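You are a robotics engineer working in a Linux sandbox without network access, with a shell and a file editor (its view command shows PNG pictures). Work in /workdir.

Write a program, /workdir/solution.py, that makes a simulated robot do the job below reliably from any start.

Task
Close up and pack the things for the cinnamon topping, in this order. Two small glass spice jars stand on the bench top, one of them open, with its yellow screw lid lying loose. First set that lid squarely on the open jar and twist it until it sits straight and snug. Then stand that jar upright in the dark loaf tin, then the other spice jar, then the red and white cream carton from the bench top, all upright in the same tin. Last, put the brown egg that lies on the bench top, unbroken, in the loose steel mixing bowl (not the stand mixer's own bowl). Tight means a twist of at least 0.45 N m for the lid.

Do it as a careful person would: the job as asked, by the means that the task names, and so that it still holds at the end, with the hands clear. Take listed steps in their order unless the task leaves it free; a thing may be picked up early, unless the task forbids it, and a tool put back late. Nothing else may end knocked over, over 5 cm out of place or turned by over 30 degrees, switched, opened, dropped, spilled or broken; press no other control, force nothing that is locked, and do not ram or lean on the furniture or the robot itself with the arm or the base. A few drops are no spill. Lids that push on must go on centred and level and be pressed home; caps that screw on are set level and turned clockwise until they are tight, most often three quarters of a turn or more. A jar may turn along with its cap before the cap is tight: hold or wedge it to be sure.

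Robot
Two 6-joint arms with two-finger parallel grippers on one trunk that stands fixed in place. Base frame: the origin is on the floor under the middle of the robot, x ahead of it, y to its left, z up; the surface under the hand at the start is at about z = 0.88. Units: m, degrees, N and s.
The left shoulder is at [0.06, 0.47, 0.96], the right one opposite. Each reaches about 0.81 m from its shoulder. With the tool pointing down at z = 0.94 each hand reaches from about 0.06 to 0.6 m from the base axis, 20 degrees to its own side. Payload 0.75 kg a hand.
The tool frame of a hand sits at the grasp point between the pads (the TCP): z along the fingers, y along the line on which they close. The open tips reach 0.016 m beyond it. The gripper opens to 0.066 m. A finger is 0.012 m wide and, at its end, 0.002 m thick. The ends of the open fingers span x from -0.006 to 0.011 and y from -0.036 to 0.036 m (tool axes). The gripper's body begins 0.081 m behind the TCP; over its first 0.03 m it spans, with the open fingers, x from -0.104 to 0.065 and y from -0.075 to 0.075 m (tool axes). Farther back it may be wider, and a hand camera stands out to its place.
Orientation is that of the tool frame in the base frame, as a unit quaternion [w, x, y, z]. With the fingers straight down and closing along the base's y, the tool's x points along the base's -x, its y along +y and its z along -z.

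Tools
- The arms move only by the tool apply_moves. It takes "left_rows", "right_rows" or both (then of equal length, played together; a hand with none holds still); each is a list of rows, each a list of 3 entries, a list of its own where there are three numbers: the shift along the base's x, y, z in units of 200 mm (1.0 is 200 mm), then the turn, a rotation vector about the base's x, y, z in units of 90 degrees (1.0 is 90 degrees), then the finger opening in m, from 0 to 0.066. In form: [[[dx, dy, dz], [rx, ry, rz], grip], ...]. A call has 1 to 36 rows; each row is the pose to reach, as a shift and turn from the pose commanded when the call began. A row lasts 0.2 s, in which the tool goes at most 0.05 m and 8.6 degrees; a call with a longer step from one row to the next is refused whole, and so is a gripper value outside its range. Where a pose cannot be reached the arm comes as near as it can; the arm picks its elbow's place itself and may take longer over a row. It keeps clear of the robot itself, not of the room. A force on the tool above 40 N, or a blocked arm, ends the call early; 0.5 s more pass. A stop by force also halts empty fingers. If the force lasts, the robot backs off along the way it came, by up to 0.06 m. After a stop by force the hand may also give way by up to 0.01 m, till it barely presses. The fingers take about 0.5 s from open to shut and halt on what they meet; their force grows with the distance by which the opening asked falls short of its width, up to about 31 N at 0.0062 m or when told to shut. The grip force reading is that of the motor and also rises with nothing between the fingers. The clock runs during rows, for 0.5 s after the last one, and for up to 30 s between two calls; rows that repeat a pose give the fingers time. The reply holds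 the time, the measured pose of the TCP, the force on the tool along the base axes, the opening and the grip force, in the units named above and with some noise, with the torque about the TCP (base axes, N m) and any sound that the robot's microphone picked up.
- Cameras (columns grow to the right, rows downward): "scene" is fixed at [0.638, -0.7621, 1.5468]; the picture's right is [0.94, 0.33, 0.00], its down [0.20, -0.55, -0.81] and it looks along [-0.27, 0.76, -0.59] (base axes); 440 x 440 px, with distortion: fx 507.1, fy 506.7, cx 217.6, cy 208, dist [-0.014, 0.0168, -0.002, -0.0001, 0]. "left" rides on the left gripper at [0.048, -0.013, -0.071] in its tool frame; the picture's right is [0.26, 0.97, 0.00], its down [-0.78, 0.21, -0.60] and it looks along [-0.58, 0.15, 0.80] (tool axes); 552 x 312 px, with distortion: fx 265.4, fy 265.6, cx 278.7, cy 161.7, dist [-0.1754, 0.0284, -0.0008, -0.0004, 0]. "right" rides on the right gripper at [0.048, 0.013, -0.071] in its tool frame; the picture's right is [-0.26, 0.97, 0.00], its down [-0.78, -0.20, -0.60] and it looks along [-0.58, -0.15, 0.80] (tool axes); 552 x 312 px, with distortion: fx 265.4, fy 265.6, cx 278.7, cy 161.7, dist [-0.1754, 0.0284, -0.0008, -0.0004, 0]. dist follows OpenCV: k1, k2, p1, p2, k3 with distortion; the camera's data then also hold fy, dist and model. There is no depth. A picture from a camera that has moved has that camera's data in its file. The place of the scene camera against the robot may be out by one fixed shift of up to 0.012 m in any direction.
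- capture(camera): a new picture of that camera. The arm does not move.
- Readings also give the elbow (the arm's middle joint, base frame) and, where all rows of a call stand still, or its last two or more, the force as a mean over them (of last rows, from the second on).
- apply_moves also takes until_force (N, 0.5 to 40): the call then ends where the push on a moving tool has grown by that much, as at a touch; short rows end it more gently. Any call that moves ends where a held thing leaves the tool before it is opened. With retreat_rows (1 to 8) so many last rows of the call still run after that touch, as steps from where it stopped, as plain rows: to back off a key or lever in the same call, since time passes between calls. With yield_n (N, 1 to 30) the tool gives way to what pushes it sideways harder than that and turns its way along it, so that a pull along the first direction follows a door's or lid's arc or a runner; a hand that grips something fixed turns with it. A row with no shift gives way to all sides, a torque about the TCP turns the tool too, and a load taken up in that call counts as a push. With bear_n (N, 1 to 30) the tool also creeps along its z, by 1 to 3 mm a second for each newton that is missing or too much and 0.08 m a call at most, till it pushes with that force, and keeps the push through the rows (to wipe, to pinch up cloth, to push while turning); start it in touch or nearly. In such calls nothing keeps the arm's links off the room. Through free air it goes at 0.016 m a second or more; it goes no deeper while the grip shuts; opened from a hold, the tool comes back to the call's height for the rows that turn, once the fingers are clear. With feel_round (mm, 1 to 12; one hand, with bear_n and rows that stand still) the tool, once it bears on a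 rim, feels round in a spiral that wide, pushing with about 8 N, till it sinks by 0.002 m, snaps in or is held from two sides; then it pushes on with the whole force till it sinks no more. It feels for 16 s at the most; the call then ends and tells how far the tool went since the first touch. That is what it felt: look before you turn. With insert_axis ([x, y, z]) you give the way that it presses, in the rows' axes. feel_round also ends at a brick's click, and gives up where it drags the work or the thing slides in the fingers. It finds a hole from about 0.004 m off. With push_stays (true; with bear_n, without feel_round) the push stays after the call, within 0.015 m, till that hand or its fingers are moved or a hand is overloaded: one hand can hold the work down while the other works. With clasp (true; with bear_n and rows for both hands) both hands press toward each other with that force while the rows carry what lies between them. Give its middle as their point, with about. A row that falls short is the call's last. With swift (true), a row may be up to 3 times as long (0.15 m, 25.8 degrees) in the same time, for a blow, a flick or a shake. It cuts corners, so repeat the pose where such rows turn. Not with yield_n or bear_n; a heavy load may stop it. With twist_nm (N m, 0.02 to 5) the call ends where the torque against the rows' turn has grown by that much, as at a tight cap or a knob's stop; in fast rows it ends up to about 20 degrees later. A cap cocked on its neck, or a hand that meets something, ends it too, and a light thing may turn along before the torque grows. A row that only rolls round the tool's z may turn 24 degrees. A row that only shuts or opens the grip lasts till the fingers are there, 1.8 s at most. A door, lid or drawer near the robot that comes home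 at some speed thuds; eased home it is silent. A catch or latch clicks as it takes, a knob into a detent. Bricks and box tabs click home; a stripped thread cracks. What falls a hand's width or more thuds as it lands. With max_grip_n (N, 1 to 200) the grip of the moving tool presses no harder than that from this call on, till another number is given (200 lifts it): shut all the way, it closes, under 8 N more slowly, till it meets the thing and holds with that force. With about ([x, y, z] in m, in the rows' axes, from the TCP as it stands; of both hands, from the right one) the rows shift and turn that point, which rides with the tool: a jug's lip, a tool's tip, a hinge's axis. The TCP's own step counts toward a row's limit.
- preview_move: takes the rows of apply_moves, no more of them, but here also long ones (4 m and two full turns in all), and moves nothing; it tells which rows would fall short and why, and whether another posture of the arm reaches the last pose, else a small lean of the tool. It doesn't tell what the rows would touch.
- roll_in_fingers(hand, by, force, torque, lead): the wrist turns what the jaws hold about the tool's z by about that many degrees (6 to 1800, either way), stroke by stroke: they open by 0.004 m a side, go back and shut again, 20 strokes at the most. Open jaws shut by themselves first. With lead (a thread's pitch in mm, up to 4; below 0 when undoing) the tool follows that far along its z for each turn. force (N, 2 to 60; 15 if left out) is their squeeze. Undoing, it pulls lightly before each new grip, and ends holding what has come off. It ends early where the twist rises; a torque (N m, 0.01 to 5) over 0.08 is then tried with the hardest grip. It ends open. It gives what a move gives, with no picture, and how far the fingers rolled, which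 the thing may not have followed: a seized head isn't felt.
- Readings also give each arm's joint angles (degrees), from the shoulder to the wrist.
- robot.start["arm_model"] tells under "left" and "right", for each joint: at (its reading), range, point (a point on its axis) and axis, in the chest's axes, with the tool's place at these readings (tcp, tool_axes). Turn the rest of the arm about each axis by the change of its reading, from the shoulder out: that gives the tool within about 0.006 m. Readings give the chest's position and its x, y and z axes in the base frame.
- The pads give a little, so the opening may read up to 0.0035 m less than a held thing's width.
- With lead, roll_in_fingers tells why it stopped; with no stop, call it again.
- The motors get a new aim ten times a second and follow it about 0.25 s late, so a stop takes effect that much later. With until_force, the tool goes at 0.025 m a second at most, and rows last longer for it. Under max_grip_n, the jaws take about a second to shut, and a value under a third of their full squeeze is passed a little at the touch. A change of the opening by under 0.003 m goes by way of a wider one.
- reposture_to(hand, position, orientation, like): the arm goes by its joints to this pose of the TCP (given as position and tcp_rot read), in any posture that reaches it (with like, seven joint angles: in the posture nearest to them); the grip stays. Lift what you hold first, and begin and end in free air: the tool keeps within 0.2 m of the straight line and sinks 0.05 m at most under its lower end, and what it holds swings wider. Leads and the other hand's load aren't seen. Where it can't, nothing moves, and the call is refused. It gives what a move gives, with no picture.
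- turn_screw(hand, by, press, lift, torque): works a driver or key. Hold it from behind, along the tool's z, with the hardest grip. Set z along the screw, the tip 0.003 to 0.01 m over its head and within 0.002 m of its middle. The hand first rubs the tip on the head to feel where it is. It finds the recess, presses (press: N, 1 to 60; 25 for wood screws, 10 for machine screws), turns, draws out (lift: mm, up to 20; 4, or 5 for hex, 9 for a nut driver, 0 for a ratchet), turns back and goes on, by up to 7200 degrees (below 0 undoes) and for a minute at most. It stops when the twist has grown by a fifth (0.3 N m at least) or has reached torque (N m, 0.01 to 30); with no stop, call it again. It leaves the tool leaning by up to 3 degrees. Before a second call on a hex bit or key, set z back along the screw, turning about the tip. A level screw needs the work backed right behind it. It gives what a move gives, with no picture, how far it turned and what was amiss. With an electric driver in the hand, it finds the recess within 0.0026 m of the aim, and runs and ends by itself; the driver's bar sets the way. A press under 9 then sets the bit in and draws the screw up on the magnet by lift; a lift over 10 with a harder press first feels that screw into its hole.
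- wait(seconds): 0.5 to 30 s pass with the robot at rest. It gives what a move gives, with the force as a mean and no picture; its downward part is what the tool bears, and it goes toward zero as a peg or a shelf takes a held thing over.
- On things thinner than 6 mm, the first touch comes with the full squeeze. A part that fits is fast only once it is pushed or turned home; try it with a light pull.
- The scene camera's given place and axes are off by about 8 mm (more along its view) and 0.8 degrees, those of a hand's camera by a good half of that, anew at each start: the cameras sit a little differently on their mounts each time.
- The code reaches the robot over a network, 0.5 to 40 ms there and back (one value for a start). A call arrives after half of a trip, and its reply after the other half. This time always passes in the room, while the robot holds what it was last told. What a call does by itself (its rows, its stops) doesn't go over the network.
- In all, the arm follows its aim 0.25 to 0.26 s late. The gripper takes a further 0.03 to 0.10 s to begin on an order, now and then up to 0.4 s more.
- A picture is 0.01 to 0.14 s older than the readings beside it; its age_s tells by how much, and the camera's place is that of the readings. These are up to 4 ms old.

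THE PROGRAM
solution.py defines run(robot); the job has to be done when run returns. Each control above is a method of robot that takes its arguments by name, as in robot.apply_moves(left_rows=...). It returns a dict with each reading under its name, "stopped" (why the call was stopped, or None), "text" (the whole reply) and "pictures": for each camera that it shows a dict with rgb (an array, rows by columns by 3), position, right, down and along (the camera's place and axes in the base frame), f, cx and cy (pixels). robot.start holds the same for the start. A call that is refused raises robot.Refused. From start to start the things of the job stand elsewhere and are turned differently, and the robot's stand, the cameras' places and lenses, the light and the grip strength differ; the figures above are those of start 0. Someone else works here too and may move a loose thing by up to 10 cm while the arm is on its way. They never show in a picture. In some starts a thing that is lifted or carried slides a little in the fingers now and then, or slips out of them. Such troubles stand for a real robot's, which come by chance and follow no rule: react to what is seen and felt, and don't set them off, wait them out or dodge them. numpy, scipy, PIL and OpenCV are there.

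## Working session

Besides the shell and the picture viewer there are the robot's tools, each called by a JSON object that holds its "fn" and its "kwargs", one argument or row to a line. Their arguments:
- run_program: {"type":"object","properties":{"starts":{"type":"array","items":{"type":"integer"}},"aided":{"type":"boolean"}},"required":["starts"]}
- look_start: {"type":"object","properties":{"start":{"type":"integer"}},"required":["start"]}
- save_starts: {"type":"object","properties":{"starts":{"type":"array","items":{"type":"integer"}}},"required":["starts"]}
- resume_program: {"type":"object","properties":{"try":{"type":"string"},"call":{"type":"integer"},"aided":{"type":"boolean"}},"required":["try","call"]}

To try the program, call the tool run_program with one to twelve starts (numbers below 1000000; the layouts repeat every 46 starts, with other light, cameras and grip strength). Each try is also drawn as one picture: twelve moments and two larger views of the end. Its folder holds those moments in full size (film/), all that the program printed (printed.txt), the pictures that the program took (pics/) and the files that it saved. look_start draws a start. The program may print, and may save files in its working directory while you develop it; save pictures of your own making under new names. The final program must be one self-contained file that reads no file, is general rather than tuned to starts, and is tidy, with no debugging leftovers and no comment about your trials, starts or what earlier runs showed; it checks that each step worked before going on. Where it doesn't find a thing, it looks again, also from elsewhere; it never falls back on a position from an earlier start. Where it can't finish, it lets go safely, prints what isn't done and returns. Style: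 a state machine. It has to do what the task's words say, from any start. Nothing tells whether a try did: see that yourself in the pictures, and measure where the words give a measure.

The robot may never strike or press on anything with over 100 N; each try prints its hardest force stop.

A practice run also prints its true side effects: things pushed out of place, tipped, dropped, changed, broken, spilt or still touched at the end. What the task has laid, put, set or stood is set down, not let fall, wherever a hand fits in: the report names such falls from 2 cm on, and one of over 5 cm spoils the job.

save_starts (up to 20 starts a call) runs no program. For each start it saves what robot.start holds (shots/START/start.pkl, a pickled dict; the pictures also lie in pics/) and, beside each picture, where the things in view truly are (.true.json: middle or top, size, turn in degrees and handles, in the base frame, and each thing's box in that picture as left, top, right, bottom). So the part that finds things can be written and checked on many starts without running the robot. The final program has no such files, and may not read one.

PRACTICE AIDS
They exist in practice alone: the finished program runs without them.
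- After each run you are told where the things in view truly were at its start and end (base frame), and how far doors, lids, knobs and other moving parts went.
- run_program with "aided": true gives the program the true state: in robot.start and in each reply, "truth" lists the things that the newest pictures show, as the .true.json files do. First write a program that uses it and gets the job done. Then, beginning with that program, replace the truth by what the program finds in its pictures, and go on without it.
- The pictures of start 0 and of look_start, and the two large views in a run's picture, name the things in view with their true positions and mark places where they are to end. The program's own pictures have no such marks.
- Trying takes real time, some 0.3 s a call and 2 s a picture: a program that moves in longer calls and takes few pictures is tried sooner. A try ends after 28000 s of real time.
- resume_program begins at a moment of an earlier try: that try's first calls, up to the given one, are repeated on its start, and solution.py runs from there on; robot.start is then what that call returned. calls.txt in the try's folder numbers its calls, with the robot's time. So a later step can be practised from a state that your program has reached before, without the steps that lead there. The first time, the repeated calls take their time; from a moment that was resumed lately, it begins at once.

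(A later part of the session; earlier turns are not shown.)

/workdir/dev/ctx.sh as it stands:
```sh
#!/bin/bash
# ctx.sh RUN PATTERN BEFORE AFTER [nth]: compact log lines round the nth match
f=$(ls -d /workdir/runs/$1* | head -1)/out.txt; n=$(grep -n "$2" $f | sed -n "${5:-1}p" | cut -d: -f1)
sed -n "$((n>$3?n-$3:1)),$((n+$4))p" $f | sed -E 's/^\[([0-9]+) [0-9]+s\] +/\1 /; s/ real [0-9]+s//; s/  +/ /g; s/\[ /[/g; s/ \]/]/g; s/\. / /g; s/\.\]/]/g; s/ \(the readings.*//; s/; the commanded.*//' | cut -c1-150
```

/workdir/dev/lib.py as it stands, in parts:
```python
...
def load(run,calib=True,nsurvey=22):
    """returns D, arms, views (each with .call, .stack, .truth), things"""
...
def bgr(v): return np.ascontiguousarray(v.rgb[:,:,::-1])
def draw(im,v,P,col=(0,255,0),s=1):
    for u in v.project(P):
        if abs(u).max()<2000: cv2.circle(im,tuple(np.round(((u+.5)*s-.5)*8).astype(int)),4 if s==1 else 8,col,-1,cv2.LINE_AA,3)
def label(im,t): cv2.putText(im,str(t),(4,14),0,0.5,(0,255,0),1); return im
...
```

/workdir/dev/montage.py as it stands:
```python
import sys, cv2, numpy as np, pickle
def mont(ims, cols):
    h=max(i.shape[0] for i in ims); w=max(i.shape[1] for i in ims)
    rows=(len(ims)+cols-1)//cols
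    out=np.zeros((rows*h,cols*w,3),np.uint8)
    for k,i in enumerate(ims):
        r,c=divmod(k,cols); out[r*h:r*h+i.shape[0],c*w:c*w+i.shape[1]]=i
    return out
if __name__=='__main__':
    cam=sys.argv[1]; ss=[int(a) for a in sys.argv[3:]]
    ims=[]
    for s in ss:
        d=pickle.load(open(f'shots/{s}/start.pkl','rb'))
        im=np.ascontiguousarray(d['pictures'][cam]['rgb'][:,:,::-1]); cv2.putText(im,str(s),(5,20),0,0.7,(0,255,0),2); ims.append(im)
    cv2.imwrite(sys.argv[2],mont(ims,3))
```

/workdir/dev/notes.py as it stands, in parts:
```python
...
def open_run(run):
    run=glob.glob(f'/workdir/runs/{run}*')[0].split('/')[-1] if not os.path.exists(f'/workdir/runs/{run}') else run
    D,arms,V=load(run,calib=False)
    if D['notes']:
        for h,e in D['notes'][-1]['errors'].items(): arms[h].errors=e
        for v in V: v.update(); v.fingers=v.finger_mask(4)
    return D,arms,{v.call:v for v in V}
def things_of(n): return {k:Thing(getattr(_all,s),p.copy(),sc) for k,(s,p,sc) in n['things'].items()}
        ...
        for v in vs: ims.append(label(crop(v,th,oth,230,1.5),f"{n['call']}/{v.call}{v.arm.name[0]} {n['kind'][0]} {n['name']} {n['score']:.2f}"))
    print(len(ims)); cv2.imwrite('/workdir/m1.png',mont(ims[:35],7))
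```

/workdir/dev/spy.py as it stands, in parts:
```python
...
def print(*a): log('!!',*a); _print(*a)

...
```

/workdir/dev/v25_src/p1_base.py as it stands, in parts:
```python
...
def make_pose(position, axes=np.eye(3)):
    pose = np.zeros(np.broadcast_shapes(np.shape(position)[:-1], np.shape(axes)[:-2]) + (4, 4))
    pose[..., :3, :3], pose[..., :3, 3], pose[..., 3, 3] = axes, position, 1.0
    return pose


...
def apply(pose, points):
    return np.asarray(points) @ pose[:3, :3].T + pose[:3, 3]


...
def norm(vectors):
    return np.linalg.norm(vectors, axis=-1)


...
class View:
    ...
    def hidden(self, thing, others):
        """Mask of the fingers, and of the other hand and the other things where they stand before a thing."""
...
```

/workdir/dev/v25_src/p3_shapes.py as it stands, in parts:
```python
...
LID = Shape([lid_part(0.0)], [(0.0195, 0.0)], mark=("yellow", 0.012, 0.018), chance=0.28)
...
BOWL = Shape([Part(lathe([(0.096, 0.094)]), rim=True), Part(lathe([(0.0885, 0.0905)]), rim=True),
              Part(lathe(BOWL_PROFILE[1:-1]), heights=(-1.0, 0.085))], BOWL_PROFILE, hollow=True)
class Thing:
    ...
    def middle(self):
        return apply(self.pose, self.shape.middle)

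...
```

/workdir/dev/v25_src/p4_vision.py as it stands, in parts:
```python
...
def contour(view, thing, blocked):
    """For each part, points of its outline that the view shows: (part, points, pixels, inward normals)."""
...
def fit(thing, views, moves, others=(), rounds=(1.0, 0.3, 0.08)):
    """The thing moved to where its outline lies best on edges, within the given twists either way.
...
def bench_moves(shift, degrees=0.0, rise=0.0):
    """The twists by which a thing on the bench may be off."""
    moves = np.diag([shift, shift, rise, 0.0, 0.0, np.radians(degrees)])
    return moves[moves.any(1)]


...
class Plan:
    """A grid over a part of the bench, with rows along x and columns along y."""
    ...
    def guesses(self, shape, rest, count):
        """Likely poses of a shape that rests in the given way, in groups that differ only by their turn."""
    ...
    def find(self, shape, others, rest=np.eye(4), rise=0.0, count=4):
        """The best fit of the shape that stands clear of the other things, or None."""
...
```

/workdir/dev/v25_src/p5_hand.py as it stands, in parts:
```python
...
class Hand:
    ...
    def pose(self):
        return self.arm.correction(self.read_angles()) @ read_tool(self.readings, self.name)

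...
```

```bash
cd /workdir && dev/ctx.sh 025_start22 "does not go down" 40 42
```

```text
91 == set_down lid
92 r [0.4048 -0.1793 1.0257] err [-1.2 -0.4 -0.1] 0.4 F [12 11 4] w 0.0381 
93 r [0.4075 -0.1797 0.9326] err [1.4 -0.8 -0.2] 0.4 F [3 1 6] w 0.0381 
94 r [0.4055 -0.1775 0.9207] err [-0.5 1.4 -0.2] 0.4 F [2 0 7] w 0.0381 
95 r [0.4064 -0.1789 0.9211] err [0.3 -0 0.3] 0.5 F [-13 -11 -3] w 0.0381 
96 r [0.4065 -0.179 0.9027] err [0.5 -0.1 2.8] 0.4 F [7 7 14] w 0.0381 press 
97 r [0.4068 -0.1786 0.9025] err [0.7 0.3 7.6] 0.8 F [5 4 18] w 0.0381 press 
99 grip r 0.0521 w 0.0521 0.1 [0.4067 -0.1786 0.9031] 
100 r [0.4066 -0.1778 0.9779] err [-0.1 0.9 -0.1] 0.3 F [0 -0 -8] w 0.0521 
100 == review lid
101 truth lid [0.413, -0.178, 0.889] -46.0 0
102 r [0.2699 -0.3811 1.1701] err [-0.1 -1.1 0.1] 0.3 F [8 2 8] w 0.0521 
104 sight lid [101, 103, 104] d [0.8 0.4 -1] [0.4078 -0.1796 0.8799] tilt0 s0.64 
104 track lid [101, 103, 104] d [0 -0 -0] 0.64 wide [-0 0 0] 0.65
104 == choose lid
104 == find_neck lid
105 r [0.3323 -0.1364 1.0162] err [-0.5 -0.1 -0.1] 0.3 F [-1 -1 4] w 0.0592 
106 sight open jar [106] d [-1.7 -0.7 -2.5] [0.3311 -0.137 0.8778] tilt0 s0.60 
106 == pick lid
106 plan right cost 6.4 lean 0 h 0.022 q [40 23 88 -0 69 -65] goal [0.3328 -0.1363 0.9693]
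107 r [0.4096 -0.1794 0.9623] err [1.8 0.2 0.4] 0.1 F [-0 0 4] w 0.0592 
108 sight lid [108] d [-0.4 -0.4 0.9] [0.4074 -0.18 0.8808] tilt0 s0.54 
109 r [0.4063 -0.1799 0.9148] err [-1 0.1 -0] 0.4 F [2 1 6] w 0.0592 
110 r [0.4067 -0.1796 0.9031] err [-0.7 0.4 0.3] 0.4 F [-1 1 6] w 0.0592 
111 grip r 0.0 w 0.0374 32.9 [0.4067 -0.1798 0.9022] 
112 r [0.4089 -0.1804 1.0255] err [1.1 -0.8 0.2] 0.2 F [-0 2 -8] w 0.0374 
112 == carry lid
113 load lid [113] w 0.0374 slid(tool) [-0.3 0.2 0.2] [0 -0.6 0] [0.4086 -0.1804 1.0039] tilt1 s0.55 
114 track open jar [114] d [1 3 3] 0.55 wide [3 -14 2] 0.55
115 r [0.33 -0.1369 1.0253] err [-1.2 -0.1 -0.2] 0.4 F [14 15 5] w 0.0374 
116 truth lid [0.335, -0.136, 1.012] -46.0 1
116 load lid [116] w 0.0374 slid(tool) [0.2 0.1 -0] [-0 0.4 0] [0.3299 -0.1374 1.0038] tilt1 s0.57 
117 track open jar [117] d [2 2 3] 0.53 wide [3 -16 1] 0.54
117 == set_down lid
118 r [0.3324 -0.1357 1.025] err [1 1.1 -0.4] 0.4 F [-5 -6 0] w 0.0374 
119 r [0.3306 -0.1377 1.0055] err [-0.8 -0.9 -0.9] 0.4 F [3 2 7] w 0.0374 
120 r [0.3314 -0.1364 1.0066] err [-0 0.4 0.2] 0.1 F [-8 -9 -3] w 0.0374 
121 r [0.3324 -0.1356 1.0015] err [1 1.2 16.1] 1.9 F [5 6 28] w 0.0374 press 
122 r [0.3328 -0.1349 1.001] err [1.4 1.9 20.6] 2.7 F [3 4 30] w 0.0374 press 
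123 r [0.3313 -0.1369 1.0239] err [-0.1 -0.1 -1.4] 0.2 F [-9 -12 -8] w 0.0374 
123 !! Setback in set_down: the lid does not go down on the neck
123 == recover lid
123 == carry lid
124 truth lid [0.336, -0.136, 1.011] -62.0 4
124 load lid [124] w 0.0374 slid(tool) [0.4 0.3 -0.7] [0 0.3 -0] [0.3306 -0.1376 1.003] tilt0 s0.59 
126 r [0.3785 -0.1791 1.0258] err [0.7 0.5 1.9] 0.3 F [-12 -11 -5] w 0.0374 
127 truth lid [0.383, -0.178, 1.013] -77.0 4
127 load lid [127] w 0.0374 slid(tool) [-0 -0 -0.5] [0 2.3 -0] [0.3777 -0.1799 1.0054] tilt2 s0.66 
128 == set_down lid
129 r [0.3779 -0.1807 1.0258] err [0.3 -0.5 -0] 0.4 F [14 14 4] w 0.0374 
130 r [0.378 -0.1792 0.9315] err [0.4 1.1 0.1] 0.1 F [0 1 6] w 0.0374 
131 r [0.377 -0.181 0.9193] err [-0.6 -0.8 -0] 0.6 F [-1 0 6] w 0.0374 
132 r [0.3775 -0.18 0.9184] err [-0.1 0.2 -0.9] 0.2 F [12 11 -2] w 0.0374 
133 r [0.3806 -0.1779 0.906] err [3.1 2.3 7.7] 1.6 F [9 6 18] w 0.0374 press 
134 r [0.3808 -0.1772 0.9059] err [3.3 3.1 12.5] 2.1 F [4 2 19] w 0.0374 press 
136 grip r 0.0514 w 0.0513 0.0 [0.3818 -0.1764 0.9066] 
137 r [0.382 -0.177 0.9824] err [0.1 -0.6 0.8] 0.5 F [1 0 -8] w 0.0513 
137 == review lid
138 truth spice jar [0.329, -0.13, 0.93] -105.0 0
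138 truth lid [0.385, -0.177, 0.889] -93.0 0
139 r [0.2696 -0.3795 1.1698] err [-0.3 0.5 -0.1] 0.4 F [8 5 9] w 0.0513 
141 sight lid [138, 141] d [2.7 1.6 0.8] [0.3797 -0.1784 0.8818] tilt0 s0.69 
141 track lid [138, 141] d [0 0 -1] 0.71 wide [0 0 -1] 0.67
141 == choose lid
141 == find_neck lid
142 r [0.3309 -0.1372 1.012] err [-0.2 -0.1 -1.9] 0.1 F [-5 -8 -1] w 0.0594 
143 sight open jar [143] d [-7.3 5 0.2] [0.3238 -0.132 0.8781] tilt0 s0.58 
143 == pick lid
143 plan right cost 5.2 lean 0 h 0.022 q [42 20 94 -0 67 -78] goal [0.3311 -0.137 0.9668]
144 r [0.3798 -0.1783 0.9649] err [0.2 0.1 1.2] 0.3 F [0 2 7] w 0.0594 
145 sight lid [145] d [0.1 0.5 -2.2] [0.3797 -0.1778 0.8796] tilt0 s0.50 
146 r [0.3799 -0.1785 0.9615] err [0.2 -0.6 -0.1] 0.3 F [-2 -2 4] w 0.0594 
147 r [0.3797 -0.1773 0.9148] err [0 0.6 1.2] 0.1 F [2 1 6] w 0.0594 
148 r [0.3797 -0.1774 0.9014] err [-0 0.4 -0.2] 0.1 F [1 2 6] w 0.0594 
149 grip r 0.0 w 0.0378 33.4 [0.3797 -0.1776 0.9007] 
150 r [0.3805 -0.1786 1.0229] err [0.8 -0.2 0] 0.5 F [1 1 -8] w 0.0378 
150 == carry lid
151 truth lid [0.386, -0.178, 1.011] -93.0 0
151 load lid [151] w 0.0378 slid(tool) [0.5 0.8 -0.9] [-0 -2.2 0] [0.3801 -0.1793 1.0026] tilt2 s0.40 
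152 track open jar [152] d [2 3 4] 0.49 wide [4 -16 0] 0.54
153 r [0.3238 -0.1314 1.0226] err [0 -0.7 -0.3] 0.3 F [-9 -14 -7] w 0.0378 
154 truth lid [0.329, -0.131, 1.011] -92.0 2
154 load lid [154] w 0.0378 slid(tool) [0.1 0.3 -0.1] [-0 -0.3 -0] [0.3234 -0.133 1.0025] tilt0 s0.57 
```

View /workdir/runs/026_start29/film.png

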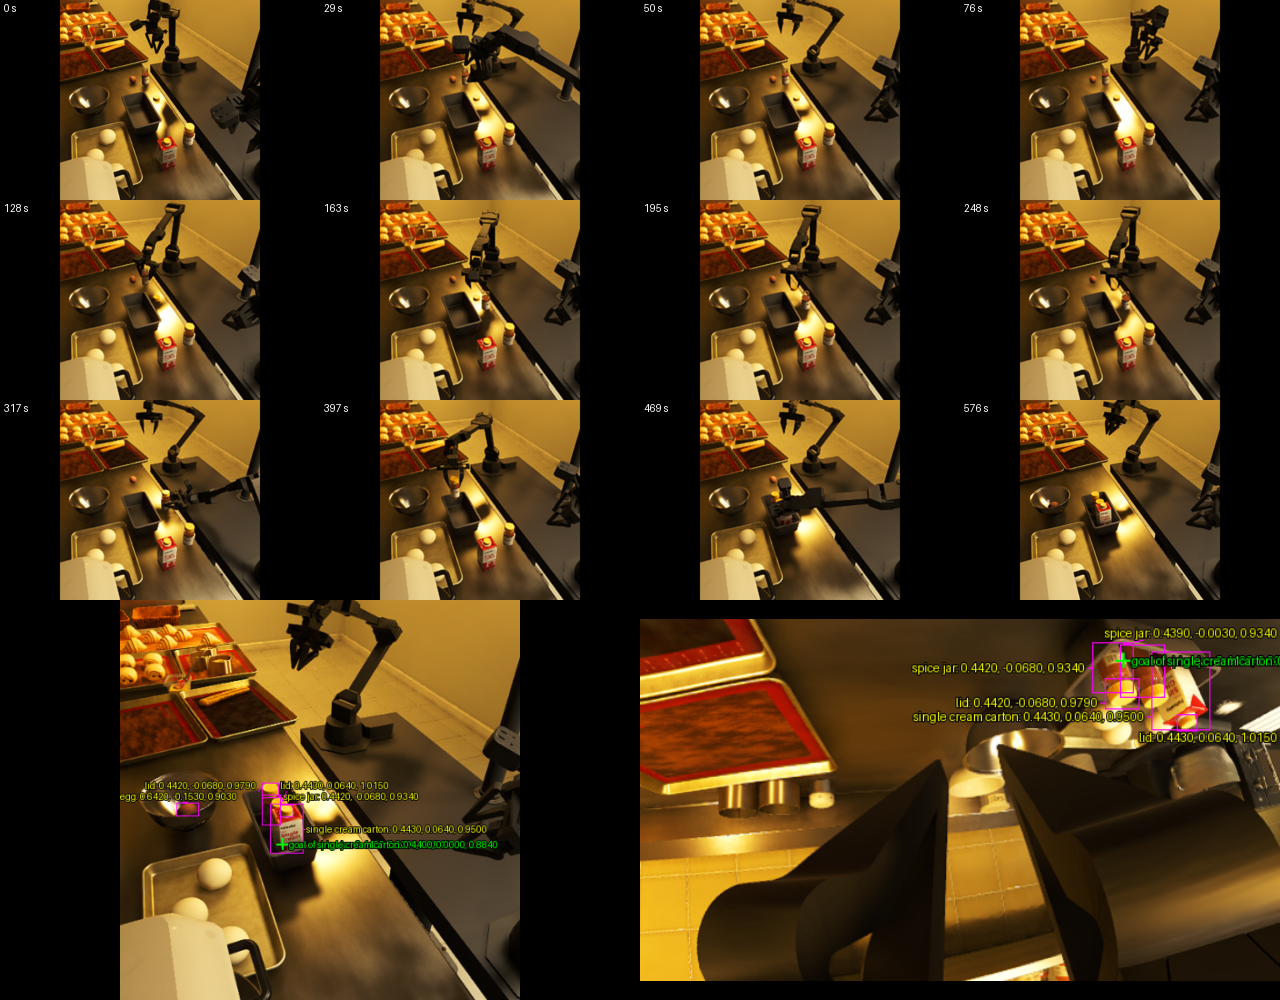

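```bash
cd /workdir && cat dev/lib.py | head -60; cat > dev/t40.py <<'E'
from notes import *
import re
for run in sorted(glob.glob('/workdir/runs/02[1-5]_*')):
    run=run.split('/')[-1]
    try: D=pickle.load(open(f'/workdir/runs/{run}/log.pkl','rb'))
    except Exception as e: continue
    out=open(f'/workdir/runs/{run}/out.txt').read().split('\n')
    for i,l in enumerate(out):
        if '== set_down lid' not in l: continue
        call=int(l[1:].split()[0])
        nxt=[x for x in out[i+1:] if '==' in x or '!!' in x][0]
        n=[n for n in D['notes'] if n['kind']=='load' and n['name']=='lid' and n['call']<=call][-1]
        T=things_of(n); lid=n['pose']; jar=T['open jar'].pose
        if norm((lid-jar)[:2,3])>.02: continue
        tr=D['calls'][n['call']-1][2].get('truth')
        if not tr: continue
        tl=min([t for t in tr if t['name']=='lid'],key=lambda t:norm(np.array(t['centre'])-lid[:3,3]),default=None)
        js=[t for c in D['calls'][:n['call']+1] for t in c[2].get('truth',[]) if t['name']=='spice jar' and norm(np.array(t['centre'][:2])-jar[:2,3])<.02]
        if not tl or not js: print(run,call,'no truth'); continue
        el=np.array(tl['centre'][:2])-apply(lid,LID.middle)[:2]; ej=np.array(js[-1]['centre'][:2])-jar[:2,3]
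        fn=[m for m in D['notes'] if m['kind']=='sight' and m['name']=='open jar' and m['call']<=call][-1]
        print(run,call,'lid',(el*1000).round(1),'jar',(ej*1000).round(1),'miss',((el-ej)*1000).round(1),f'{norm(el-ej)*1000:.1f}','jar z',round(jar[2,3],4),f"s{fn['score']:.2f} lid s{n['score']:.2f}",'tilt',tl.get('tilt'),'MISS' if '!!' in nxt else '')
E
cd dev && python3 t40.py
```

```text
import glob,pickle,sys,os,time
_src=''.join(open(f).read() for f in sorted(glob.glob('/workdir/src/p[0-9]*.py')))
open('/workdir/dev/_all.py','w').write(_src)
from _all import *
from montage import mont
np.set_printoptions(precision=2,suppress=True,linewidth=200)
def load_old(run):
    D=pickle.load(open(f'/workdir/runs/{run}/log.pkl','rb')); arms={h:Arm(h,D['start']) for h in HANDS}
    V=[View(e['pic'],arms[e['cam']],np.radians(e['read'][e['cam']+'_joint angles'])[Arm.JOINTS],e['read'][e['cam']+'_width']) for e in D['log']]
    return D,arms,V
def load(run,calib=True,nsurvey=22):
    """returns D, arms, views (each with .call, .stack, .truth), things"""
    D=pickle.load(open(f'/workdir/runs/{run}/log.pkl','rb')); arms={h:Arm(h,D['start']) for h in HANDS}
    rd=dict(D['start']); V=[]; D['scene']=[]
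    for k,(n,kw,r,st) in enumerate(D['calls']):
        if n=='capture':
            h=kw['camera']; p=dict(r['pictures'][h]); p['rgb']=cv2.imdecode(p['rgb'],1)
            if h=='scene': D['scene'].append(p); continue
            v=View(p,arms[h],np.radians(rd[h+'_joint angles'])[Arm.JOINTS],rd[h+'_width']); v.call=k+1; v.stack=st; v.truth=r.get('truth'); V.append(v)
        elif 'time' in r: rd.update(r)
    if calib:
        f=f'/workdir/dev/cache/{run}.pkl'; os.makedirs('/workdir/dev/cache',exist_ok=True)
        if calib=='new' or not os.path.exists(f):
            calibrate(list(arms.values()),V[:nsurvey]); pickle.dump({h:a.errors for h,a in arms.items()},open(f,'wb'))
        for h,e in pickle.load(open(f,'rb')).items(): arms[h].errors=e
        for v in V: v.update(); v.fingers=v.finger_mask(4)
    return D,arms,V
def true_things(D):
    T={}
    for tr in [D['start'].get('truth')]+[c[2].get('truth') for c in D['calls'][:47]]:
        for t in tr or []:
            c=np.array(t.get('centre',t.get('top'))); n=t['name']
            if n=='lid': n='lid' if c[2]<.9 else 'jarlid' if c[2]<1 else 'cap'
            n={'single cream carton':'carton','loaf tin':'tin','tin':'x','steel mixing bowl':'bowl'}.get(n,n)
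            T.setdefault(n+(f'{c[1]:.3f}' if n=='spice jar' else ''),(c,t.get('yaw'),t))
    for k in [k for k in T if k.startswith('spice')]:
        v=T.pop(k); T['jar2' if norm(v[0][:2]-T['jarlid'][0][:2])<.01 else 'jar1']=v
    return T
def bgr(v): return np.ascontiguousarray(v.rgb[:,:,::-1])
def draw(im,v,P,col=(0,255,0),s=1):
    for u in v.project(P):
        if abs(u).max()<2000: cv2.circle(im,tuple(np.round(((u+.5)*s-.5)*8).astype(int)),4 if s==1 else 8,col,-1,cv2.LINE_AA,3)
def label(im,t): cv2.putText(im,str(t),(4,14),0,0.5,(0,255,0),1); return im
SURV=sorted(os.path.basename(p) for p in glob.glob('/workdir/runs/007_*'))
SH=dict(lid=LID,jar1=OPEN_JAR,jar2=JAR,carton=CARTON,egg=EGG,tin=TIN,bowl=BOWL)
def truth_things(D,off=(0,0,0)):
    T=true_things(D)
    return {n:Thing(s,make_pose(np.r_[T[n][0][:2],.88]+off,turn(UP*np.radians(T[n][1] if s.symmetry else 0)))) for n,s in SH.items() if n in T}
def crop(v,th,others=(),size=200,margin=1.25,dots=True):
    px=v.project(apply(th.pose,th.shape.points)); c=(px.min(0)+px.max(0))/2; r=max((px.max(0)-px.min(0)).max()/2*margin,12); s=size/2/r
    M=np.array([[s,0,size/2-c[0]*s],[0,s,size/2-c[1]*s]]); im=cv2.warpAffine((255*(bgr(v)/255)**.7).astype(np.uint8),M,(size,size),flags=cv2.INTER_CUBIC)
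    if dots:
        for part,P,p,n in contour(v,th,v.hidden(th,others)):
            for u in p@M[:,:2].T+M[:,2]: cv2.circle(im,tuple(np.round(u*8).astype(int)),7,(0,255,0),-1,cv2.LINE_AA,3)
    return im
021_start0 84 lid [5.3 2.7] jar [8. 6.] miss [-2.7 -3.3] 4.3 jar z 0.8801 s0.62 lid s0.55 tilt 1 
021_start1 106 lid [ 3.4 -2.9] jar [ 4. -0.] miss [-0.6 -2.9] 3.0 jar z 0.8827 s0.50 lid s0.47 tilt 1 MISS
021_start1 112 lid [ 3.7 -2.5] jar [ 2.4 -2.8] miss [1.2 0.3] 1.3 jar z 0.8842 s0.47 lid s0.44 tilt 1 MISS
021_start1 118 lid [ 3.6 -2. ] jar [ 2.1 -2.1] miss [1.5 0.1] 1.5 jar z 0.8829 s0.51 lid s0.42 tilt 1 MISS
021_start1 156 lid [ 3.4 -2.5] jar [ 2.  -1.9] miss [ 1.5 -0.6] 1.6 jar z 0.8824 s0.57 lid s0.49 tilt 2 
021_start10 83 lid [-8.4  2.6] jar [-8.6  1.4] miss [0.1 1.2] 1.2 jar z 0.884 s0.66 lid s0.57 tilt 1 
021_start12 83 lid [-0.3 -4.1] jar [ 0.6 -8.3] miss [-0.9  4.2] 4.2 jar z 0.8822 s0.61 lid s0.55 tilt 0 
021_start3 78 lid [ 1.4 -4.5] jar [ 1.  -5.6] miss [0.4 1.1] 1.2 jar z 0.8826 s0.66 lid s0.74 tilt 1 MISS
021_start3 86 lid [ 2.1 -5.1] jar [ 1.7 -3.4] miss [ 0.4 -1.7] 1.7 jar z 0.8823 s0.66 lid s0.76 tilt 1 
021_start4 82 lid [-2.2  1.7] jar [-3.4  3.3] miss [ 1.2 -1.6] 2.0 jar z 0.877 s0.67 lid s0.64 tilt 0 
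021_start5 84 lid [-1.5 -3. ] jar [-0.  1.] miss [-1.5 -4. ] 4.3 jar z 0.8818 s0.54 lid s0.62 tilt 0 
021_start7 83 lid [-0.8 -3.4] jar [ 1. -3.] miss [-1.8 -0.4] 1.8 jar z 0.8776 s0.53 lid s0.65 tilt 0 
022_start11 83 lid [-4.5  4.4] jar [-4.2  4. ] miss [-0.3  0.4] 0.5 jar z 0.8809 s0.65 lid s0.66 tilt 1 
022_start11 139 lid [-6.8  5.1] jar [-0.1  0.8] miss [-6.7  4.3] 8.0 jar z 0.8809 s0.54 lid s0.48 tilt 1 
022_start13 82 lid [0.4 0.2] jar [ 0.5 -0.1] miss [-0.1  0.3] 0.3 jar z 0.881 s0.63 lid s0.56 tilt 2 
022_start14 84 lid [-2.1  3.1] jar [-1.7  4.2] miss [-0.4 -1. ] 1.1 jar z 0.8799 s0.65 lid s0.58 tilt 2 
022_start15 110 lid [-4.5  1. ] jar [-4.3  0.6] miss [-0.1  0.4] 0.4 jar z 0.8821 s0.67 lid s0.64 tilt 1 
022_start16 107 lid [ 5.7 -8.6] jar [ 4.3 -8.3] miss [ 1.5 -0.3] 1.5 jar z 0.8815 s0.64 lid s0.52 tilt 2 
022_start17 83 lid [3.6 1.2] jar [4.1 1.1] miss [-0.5  0.1] 0.5 jar z 0.8827 s0.69 lid s0.48 tilt 1 
022_start8 85 lid [-4.8 -0.1] jar [-4.8 -0.2] miss [0.  0.1] 0.1 jar z 0.8833 s0.65 lid s0.62 tilt 0 
022_start9 82 lid [-0.6 -0.5] jar [-0.5 -1.2] miss [-0.1  0.7] 0.7 jar z 0.8797 s0.60 lid s0.61 tilt 1 
023_start13 84 lid [ 0.6 -0.6] jar [0.4 0.3] miss [ 0.2 -0.9] 0.9 jar z 0.8813 s0.66 lid s0.55 tilt 1 
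023_start15 110 lid [-3.4  0.1] jar [-4.3 -0.5] miss [0.9 0.6] 1.1 jar z 0.881 s0.67 lid s0.62 tilt 2 
023_start17 85 lid [4.  0.6] jar [3.8 0.7] miss [ 0.2 -0.1] 0.2 jar z 0.8813 s0.67 lid s0.47 tilt 3 
023_start18 83 lid [-1.8  3.6] jar [-3.   3.1] miss [1.2 0.5] 1.4 jar z 0.882 s0.60 lid s0.60 tilt 1 
023_start19 107 lid [-2.5  5.1] jar [-4.5  5.1] miss [2. 0.] 2.0 jar z 0.882 s0.61 lid s0.57 tilt 1 
023_start20 87 lid [-5.9 -2.4] jar [-5.2 -2.5] miss [-0.7  0.1] 0.7 jar z 0.8824 s0.69 lid s0.67 tilt 0 
023_start21 121 lid [-1.8 -0.9] jar [-1.3 -0.8] miss [-0.5 -0.1] 0.5 jar z 0.8814 s0.61 lid s0.65 tilt 1 
023_start8 84 lid [-6.3 -0.4] jar [-6.8 -0. ] miss [ 0.4 -0.4] 0.6 jar z 0.8824 s0.62 lid s0.62 tilt 1 
024_start18 121 lid [-1.6  4.1] jar [-1.   2.3] miss [-0.6  1.8] 1.9 jar z 0.8831 s0.65 lid s0.63 tilt 1 MISS
024_start18 128 lid [-1.9  4.5] jar [-1.   2.3] miss [-0.9  2.2] 2.3 jar z 0.8831 s0.65 lid s0.60 tilt 3 
024_start23 122 lid [-3.1 -0.3] jar [-1.4 -0.8] miss [-1.7  0.4] 1.7 jar z 0.8864 s0.57 lid s0.52 tilt 1 
024_start24 122 lid [-1.9  0.4] jar [-1.6  0.1] miss [-0.3  0.3] 0.4 jar z 0.8842 s0.58 lid s0.54 tilt 1 
025_start22 117 lid [5.1 1.3] jar [4.9 1. ] miss [0.2 0.3] 0.4 jar z 0.8778 s0.60 lid s0.57 tilt 1 MISS
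025_start22 155 lid [5.5 2. ] jar [5.2 2. ] miss [ 0.3 -0. ] 0.3 jar z 0.8781 s0.58 lid s0.57 tilt 2 
025_start24 155 lid [-1.2 -2.3] jar [-2.1 -0.5] miss [ 0.9 -1.8] 2.0 jar z 0.8813 s0.59 lid s0.59 tilt 1 MISS
025_start24 200 lid [-1.  -1.9] jar [-1.8 -1. ] miss [ 0.8 -1. ] 1.3 jar z 0.8807 s0.61 lid s0.58 tilt 1 
025_start25 167 lid [ 0.7 -1.4] jar [-0.2 -0.6] miss [ 0.9 -0.8] 1.2 jar z 0.8809 s0.50 lid s0.53 tilt 1 MISS
025_start26 159 lid [ 5.4 -0.6] jar [ 5.  -1.2] miss [0.4 0.7] 0.8 jar z 0.8787 s0.59 lid s0.64 tilt 2 
025_start27 120 no truth
025_start28 145 lid [-7.4 -3.8] jar [-6.6 -3. ] miss [-0.8 -0.8] 1.1 jar z 0.8805 s0.60 lid s0.45 tilt 0 
```

```bash
cd /workdir/dev && cat > t41.py <<'E'
from notes import *
D,arms,V=open_run('025_start26')
n=[n for n in D['notes'] if n['call']<=379][-1]; T=things_of(n)
vs=[V[c] for c in sorted(V) if 368<c<=379]
print([(v.call,v.arm.name) for v in vs]); print({k:t.pose[:3,3] for k,t in T.items()})
true=Thing(BOWL,make_pose([0.6649,-0.2364,0.8809])); oth=[t for k,t in T.items() if k!='bowl']
print('fit at true',fit(true,vs,bench_moves(.006,0,.005),oth).score,[round(fit(true,[v],bench_moves(.006,0,.005),oth).score,2) for v in vs])
plan=Plan(vs,n['bench'],T['bowl'].middle()[:2],(.26,.26))
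print([g[0][:3,3] for g in plan.guesses(BOWL,np.eye(4),8)])
r=plan.find(BOWL,oth,np.eye(4),.005); print(r.pose[:3,3],r.score)
ims=[]
for v in vs:
    im=bgr(v).copy(); m=v.hidden(true,oth); im[m]=im[m]//2+np.uint8([60,0,0])
    for part,P,p,nn in contour(v,true,m): draw(im,v,P)
    ims.append(label(im,v.call))
cv2.imwrite('/workdir/m1.png',mont(ims,3))
E
python3 t41.py
```

```text
[(371, 'left'), (373, 'right'), (375, 'right'), (377, 'right'), (379, 'right')]
{'tin': array([0.49, 0.05, 0.88]), 'bowl': array([ 0.6 , -0.3 ,  0.88]), 'carton': array([0.49, 0.12, 0.88]), 'other jar': array([0.49, 0.04, 0.88]), 'open jar': array([ 0.49, -0.01,  0.88]), 'egg': array([ 0.6, -0.3,  1. ])}
fit at true 0.18003081 [np.float32(0.41), np.float32(0.32), np.float32(0.09), np.float32(0.06), np.float32(0.09)]
[array([ 0.61, -0.35,  0.88]), array([ 0.41, -0.54,  0.88]), array([ 0.59, -0.52,  0.88]), array([ 0.45, -0.19,  0.88]), array([ 0.44, -0.54,  0.88]), array([ 0.41, -0.5 ,  0.88]), array([ 0.55, -0.34,  0.88]), array([ 0.63, -0.24,  0.88])]
[ 0.39 -0.55  0.88] 0.4004359
```

View /workdir/m1.png

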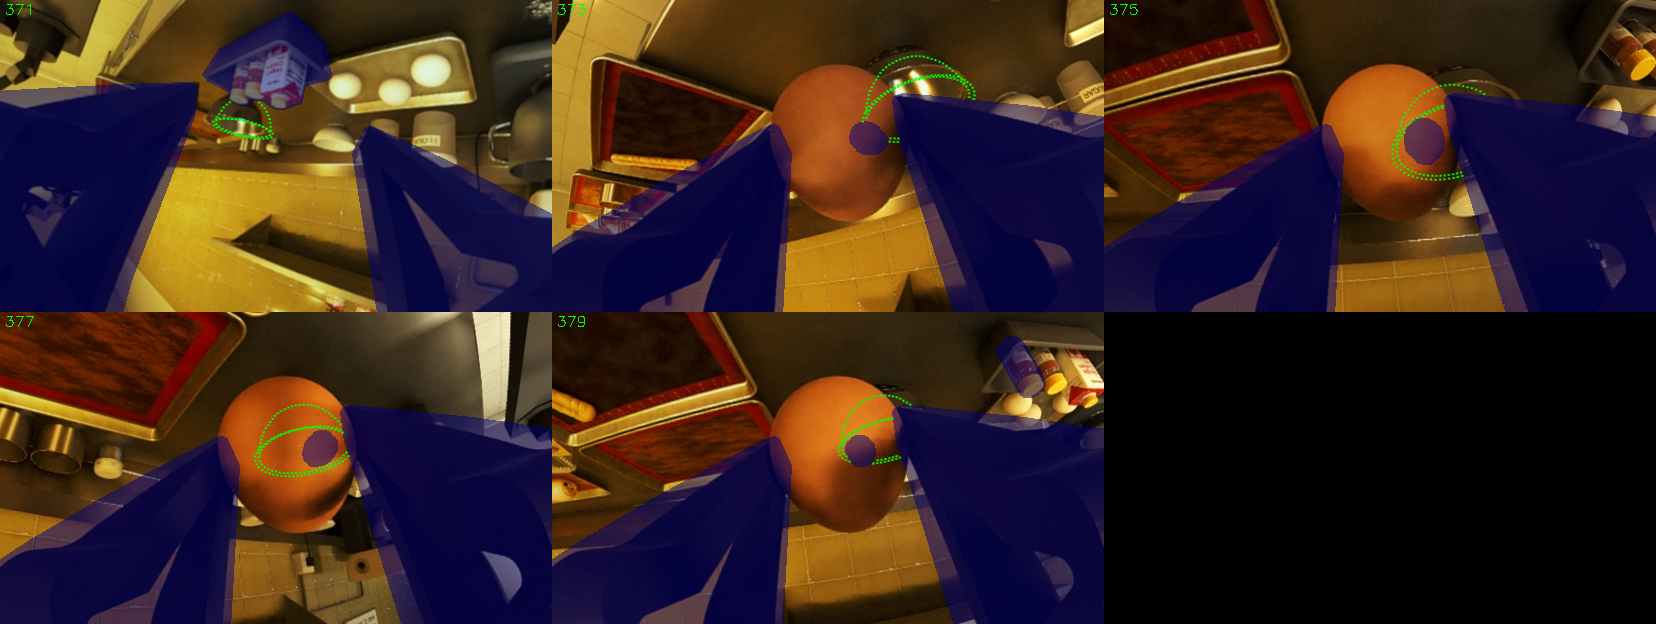

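```bash
cd /workdir && grep -n "INJECT\|!!\|SEARCH\|find \|stays\|truth\|== \|plan" runs/025_start25/out.txt | sed -E 's/ +/ /g; s/real [0-9]+s//' | cut -c1-150 | sed -n 8,135p
```

```text
8:[47 100s] find egg 22 [ 0.4452 -0.1965 0.8804] tilt0 s0.77
9:[47 100s] == choose 
11:[47 100s] INJECT ['open jar'] [0.053 0.021 0. ]
12:[47 100s] == pick open jar 
13:[47 100s] plan right cost 4.0 lean 15 h 0.055 q [47. 26. 79. -1. 61. 2.] goal [ 0.336 -0.12 0.8816]
15:[50 135s] SEARCH open jar
23:[63 167s] stays open jar False [53, 55, 57, 59, 61] 0.20 mark -0.09
24:[63 167s] find open jar 6 [ 0.367 -0.1076 0.8816] tilt0 s0.65
25:[63 167s] == choose open jar 
26:[63 167s] == pick open jar 
27:[63 167s] plan right cost 3.5 lean 15 h 0.055 q [50. 16. 94. -2. 55. 6.] goal [ 0.336 -0.12 0.8816]
34:[69 181s] == carry open jar 
35:[70 181s] truth spice jar [0.362, -0.108, 0.941] -105.0 1
38:[73 183s] truth spice jar [0.334, -0.115, 0.949] -106.0 1
41:[74 183s] == set_down open jar 
47:[80 192s] == review open jar 
48:[81 192s] truth spice jar [0.334, -0.116, 0.93] -105.0 0
53:[85 198s] == choose open jar 
54:[85 198s] INJECT ['lid'] [0.007 0.08 0. ]
55:[85 198s] == find_neck lid 
58:[87 203s] == pick lid 
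59:[87 203s] plan right cost 25.0 lean 20 h 0.021 q [60. 43. 57. 0. 61. -0.] goal [ 0.3361 -0.1201 0.9704]
62:[89 207s] SEARCH lid
71:[104 244s] stays lid False [92, 94, 96, 98, 100, 102] 0.06 mark 0.0
72:[104 244s] find lid 7 [ 0.3593 -0.0181 0.8813] tilt0 s0.52
73:[104 244s] == choose lid 
74:[104 244s] == find_neck lid 
77:[106 251s] == pick lid 
78:[106 251s] plan left cost 39.4 lean 35 h 0.020 q [58. 26. 91. 2. 28. -4.] goal [ 0.3382 -0.1179 0.9724]
88:[115 268s] INJECT ['open jar'] [0.015 0.063 0. ]
89:[115 268s] == carry lid 
90:[116 268s] truth lid [0.362, -0.021, 1.015] -90.0 0
92:[117 268s] stays open jar False [116] 0.24 mark -0.23
93:[117 268s] SEARCH open jar True
95:[119 273s] truth lid [0.363, -0.021, 1.018] -90.0 1
98:[123 280s] truth lid [0.363, -0.021, 1.021] -90.0 1
100:[125 283s] stays open jar False [119, 121, 123] 0.24 mark -0.05
101:[125 283s] find open jar 4 [ 0.3395 -0.1165 0.8823] tilt0 s0.73
102:[125 283s] !! Setback in carry: the jar has to be measured again
103:[125 283s] == recover lid 
104:[125 283s] == carry lid 
106:[127 283s] !! Setback in carry: there is no way to bring the lid to its place
107:[127 283s] == recover lid 
108:[127 283s] == carry lid 
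110:[129 283s] !! Setback in carry: there is no way to bring the lid to its place
111:[129 283s] == recover lid 
112:[129 283s] == carry lid 
114:[131 283s] !! Setback in carry: there is no way to bring the lid to its place
115:[131 283s] == recover lid 
116:[131 283s] == carry lid 
118:[133 283s] !! Setback in carry: there is no way to bring the lid to its place
119:[133 283s] == recover lid 
120:[133 283s] == carry lid 
122:[135 283s] !! Setback in carry: there is no way to bring the lid to its place
123:[135 283s] == recover lid 
136:[148 306s] == review lid 
137:[149 306s] truth lid [0.363, -0.019, 0.889] -89.0 0
141:[152 312s] == choose lid 
142:[152 312s] == find_neck lid 
145:[154 319s] == pick lid 
146:[154 319s] plan left cost 39.2 lean 36 h 0.020 q [58. 26. 92. 2. 26. -3.] goal [ 0.3395 -0.1165 0.9713]
155:[162 334s] == carry lid 
156:[163 334s] truth lid [0.362, -0.018, 1.015] -88.0 0
160:[166 337s] truth lid [0.335, -0.117, 1.012] -89.0 1
163:[167 337s] == set_down lid 
168:[171 343s] !! Setback in set_down: the lid does not go down on the neck
169:[171 343s] == recover lid 
170:[171 343s] == carry lid 
171:[172 343s] truth spice jar [0.335, -0.119, 0.93] -105.0 0
173:[173 343s] !! Setback in carry: there is no way to bring the lid to its place
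174:[173 343s] == recover lid 
175:[173 343s] == carry lid 
176:[174 343s] truth lid [0.336, -0.118, 1.014] -89.0 0
178:[175 343s] !! Setback in carry: there is no way to bring the lid to its place
179:[175 343s] == recover lid 
180:[175 343s] == carry lid 
182:[177 343s] !! Setback in carry: there is no way to bring the lid to its place
183:[177 343s] == recover lid 
184:[177 343s] == carry lid 
186:[179 343s] !! Setback in carry: there is no way to bring the lid to its place
187:[179 343s] == recover lid 
188:[179 343s] == carry lid 
190:[181 343s] !! Setback in carry: there is no way to bring the lid to its place
191:[181 343s] == recover lid 
197:[187 353s] == review lid 
198:[188 353s] truth lid [0.335, -0.118, 0.977] -89.0 0
202:[191 359s] == choose lid 
203:[191 359s] == find_neck lid 
206:[193 365s] == pick lid 
207:[193 365s] plan right cost 3.8 lean 4 h 0.022 q [ 53. 19. 77. -3. 86. -52.] goal [ 0.3342 -0.1154 0.9699]
216:[201 375s] == carry lid 
217:[202 375s] truth spice jar [0.33, -0.125, 0.962] -105.0 1
218:[202 375s] truth lid [0.33, -0.124, 1.009] -89.0 1
220:[203 375s] stays open jar False [203] 0.11 mark -0.09
221:[203 375s] SEARCH open jar True
223:[205 381s] truth spice jar [0.33, -0.124, 0.965] -105.0 1
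224:[205 381s] truth lid [0.33, -0.123, 1.012] -89.0 1
226:[207 387s] stays open jar False [205] 0.15 mark -0.4
227:[207 387s] find open jar 2 NOT FOUND
229:[209 390s] truth spice jar [0.33, -0.123, 0.968] -105.0 1
230:[209 390s] truth lid [0.33, -0.123, 1.015] -89.0 1
234:[215 404s] truth lid [0.33, -0.123, 1.018] -89.0 1
236:[217 408s] truth spice jar [0.33, -0.123, 0.971] -105.0 1
241:[224 424s] find open jar 10 NOT FOUND
242:[224 424s] !! Setback in carry: the open jar cannot be found
243:[224 424s] == recover lid 
244:[224 424s] == carry lid 
247:[228 428s] truth spice jar [0.346, -0.175, 0.973] -119.0 2
248:[228 428s] truth lid [0.346, -0.177, 1.021] -104.0 2
250:[229 428s] == set_down lid 
253:[231 432s] !! Setback in set_down: the right arm was stopped: stopped in row 8 (right hand): the force on the tool passed its limit at 44 N (the r
254:[231 432s] == recover lid 
255:[231 432s] == carry lid 
256:[232 432s] truth spice jar [0.344, -0.178, 0.932] -134.0 1
257:[232 432s] truth lid [0.345, -0.178, 0.979] -119.0 1
259:[233 432s] !! Setback in carry: there is no way to bring the lid to its place
260:[233 432s] == recover lid 
261:[233 432s] == carry lid 
263:[235 432s] !! Setback in carry: there is no way to bring the lid to its place
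264:[235 432s] == recover lid 
265:[235 432s] == carry lid 
267:[237 432s] !! Setback in carry: there is no way to bring the lid to its place
268:[237 432s] == recover lid 
269:[237 432s] == carry lid 
271:[239 432s] !! Setback in carry: there is no way to bring the lid to its place
272:[239 432s] == recover lid 
276:[243 439s] == review lid 
277:[244 439s] truth spice jar [0.35, -0.175, 0.93] -134.0 0
```

```bash
cd /workdir && grep -n "INJECT\|!!\|SEARCH\|find \|stays\|truth\|== \|plan\|sight\|load" runs/025_start27/out.txt | sed -E 's/ +/ /g; s/real [0-9]+s//' | cut -c1-150 | sed -n 1,75p
```

```text
1:[0 0s] == survey 
2:[47 99s] find tin 22 [0.5384 0.0517 0.8811] tilt0 s0.71
3:[47 99s] find bowl 22 [ 0.7105 -0.1205 0.8803] tilt0 s0.70
4:[47 99s] find carton 22 [0.4661 0.2511 0.8799] tilt0 s0.85
5:[47 99s] find other jar 22 [0.4222 0.1014 0.8806] tilt0 s0.90
6:[47 99s] find lid 22 [ 0.4075 -0.0683 0.8801] tilt0 s0.85
7:[47 99s] find open jar 22 [ 0.5346 -0.156 0.8811] tilt0 s0.78
8:[47 99s] find egg 22 [ 0.5006 -0.3892 0.8796] tilt0 s0.76
9:[47 99s] == choose 
11:[47 99s] INJECT ['open jar'] [-0.092 -0.039 0. ]
12:[47 99s] == pick open jar 
13:[47 99s] plan right cost 6.8 lean 15 h 0.055 q [36. 16. 95. -2. 55. 7.] goal [ 0.384 -0.15 0.8806]
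14:[50 133s] sight open jar [50] d [ 6.9 -0.2 0.9] [ 0.4498 -0.1951 0.8815] tilt0 s0.15 NOT SEEN
15:[50 133s] SEARCH open jar
23:[63 163s] stays open jar False [53, 55, 57, 59, 61, 63] 0.13 mark -0.0
24:[63 163s] find open jar 6 [ 0.5343 -0.1561 0.8808] tilt0 s0.74
25:[63 163s] == choose open jar 
26:[63 163s] == pick open jar 
27:[63 163s] plan right cost 7.6 lean 30 h 0.055 q [34. 26. 83. -3. 42. 6.] goal [ 0.384 -0.15 0.8806]
29:[65 170s] sight open jar [65] d [ 0.6 -0.1 -1.8] [ 0.5349 -0.1562 0.8791] tilt0 s0.63 
34:[69 177s] == carry open jar 
35:[70 177s] truth spice jar [0.536, -0.158, 0.943] -108.0 1
36:[70 177s] load open jar [70] w 0.0414 slid(tool) [0.2 0.7 4.1] [-0. -1. -0.] [ 0.5344 -0.1554 0.8884] tilt0 s0.63 
38:[73 180s] truth spice jar [0.385, -0.152, 0.953] -93.0 0
39:[73 180s] load open jar [73] w 0.0414 slid(tool) [ 0.3 0.1 -1. ] [ 0. -1.3 0. ] [ 0.3837 -0.1492 0.8994] tilt2 s0.60 
40:[74 180s] == set_down open jar 
47:[81 190s] == review open jar 
48:[82 190s] truth spice jar [0.388, -0.15, 0.93] -93.0 0
50:[85 194s] sight open jar [82, 84, 85] d [1.3 2.8 0.5] [ 0.3853 -0.1472 0.8811] tilt0 s0.63 
52:[85 194s] == choose open jar 
53:[85 194s] INJECT ['lid'] [-0.035 0.064 0. ]
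54:[85 194s] == pick lid 
55:[85 194s] plan right cost 17.8 lean 0 h 0.022 q [56. 48. 45. 0. 87. 26.] goal [ 0.398 -0.06 0.8806]
58:[88 203s] sight lid [88] d [-0.4 2.1 -0.5] [ 0.3726 -0.0018 0.8801] tilt0 s0.07 NOT SEEN
59:[88 203s] SEARCH lid
69:[105 246s] stays lid False [91, 93, 95, 97, 99, 101, 103, 105] 0.08 mark 0.0
70:[105 246s] find lid 8 [ 0.4073 -0.0683 0.8803] tilt0 s0.79
71:[105 246s] == choose lid 
72:[105 246s] == find_neck lid 
74:[107 252s] sight open jar [107] d [ 0.4 -0.2 -0.6] [ 0.3858 -0.1474 0.8805] tilt0 s0.65 
75:[107 252s] == pick lid 
76:[107 252s] plan right cost 8.1 lean 0 h 0.022 q [ 49. 39. 61. 0. 80. 109.] goal [ 0.3853 -0.1472 0.9701]
79:[110 258s] sight lid [110] d [0.7 1. 0.8] [ 0.408 -0.0673 0.8811] tilt0 s0.67 
85:[115 266s] INJECT ['open jar'] [ 0.027 -0.068 0. ]
86:[115 266s] == carry lid 
87:[116 266s] truth lid [0.41, -0.072, 1.013] -90.0 0
88:[116 266s] load lid [116] w 0.0378 slid(tool) [-1. -0.3 1.4] [ 0. -1.7 0. ] [ 0.4081 -0.0696 1.0035] tilt2 s0.72 
90:[119 269s] truth lid [0.415, -0.218, 1.013] -75.0 2
91:[119 269s] load lid [119] w 0.0378 slid(tool) [ 0.1 -0.1 0. ] [0. 0.5 0. ] [ 0.4128 -0.2152 1.0037] tilt1 s0.71 
93:[120 269s] == set_down lid 
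105:[132 285s] == review lid 
106:[133 285s] truth lid [0.411, -0.211, 0.889] -60.0 0
108:[136 289s] sight lid [133, 135, 136] d [-11.8 10. -1.2] [ 0.401 -0.2053 0.9683] tilt0 s0.12 NOT SEEN
109:[136 289s] stays lid False [133, 135, 136] 0.03 mark 0.0
110:[136 289s] SEARCH lid True
117:[148 315s] stays lid False [138, 140, 142, 144, 146, 148] 0.05 mark -0.05
118:[148 315s] find lid 6 NOT FOUND
132:[172 370s] find lid 17 NOT FOUND
133:[172 370s] !! Setback in review: the lid cannot be found
134:[172 370s] == recover lid 
135:[172 370s] == review lid 
138:[177 375s] sight lid [173, 176, 177] d [-1.4 -1.6 0.5] [ 0.4115 -0.217 0.97 ] tilt0 s0.05 NOT SEEN
139:[177 375s] stays lid False [173, 176, 177] 0.05 mark 0.0
140:[177 375s] SEARCH lid True
147:[189 401s] stays lid False [179, 181, 183, 185, 187, 189] 0.05 mark -0.05
148:[189 401s] find lid 6 NOT FOUND
167:[223 475s] find lid 22 NOT FOUND
168:[223 475s] !! Setback in review: the lid cannot be found
169:[223 475s] == recover lid 
170:[223 475s] == review lid 
173:[228 480s] sight lid [224, 227, 228] d [-1.3 -3.7 0.8] [ 0.4115 -0.2191 0.9703] tilt0 s0.05 NOT SEEN
174:[228 480s] stays lid False [224, 227, 228] 0.06 mark 0.0
175:[228 480s] SEARCH lid True
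182:[240 506s] stays lid False [230, 232, 234, 236, 238, 240] 0.05 mark -0.05
183:[240 506s] find lid 6 NOT FOUND
```

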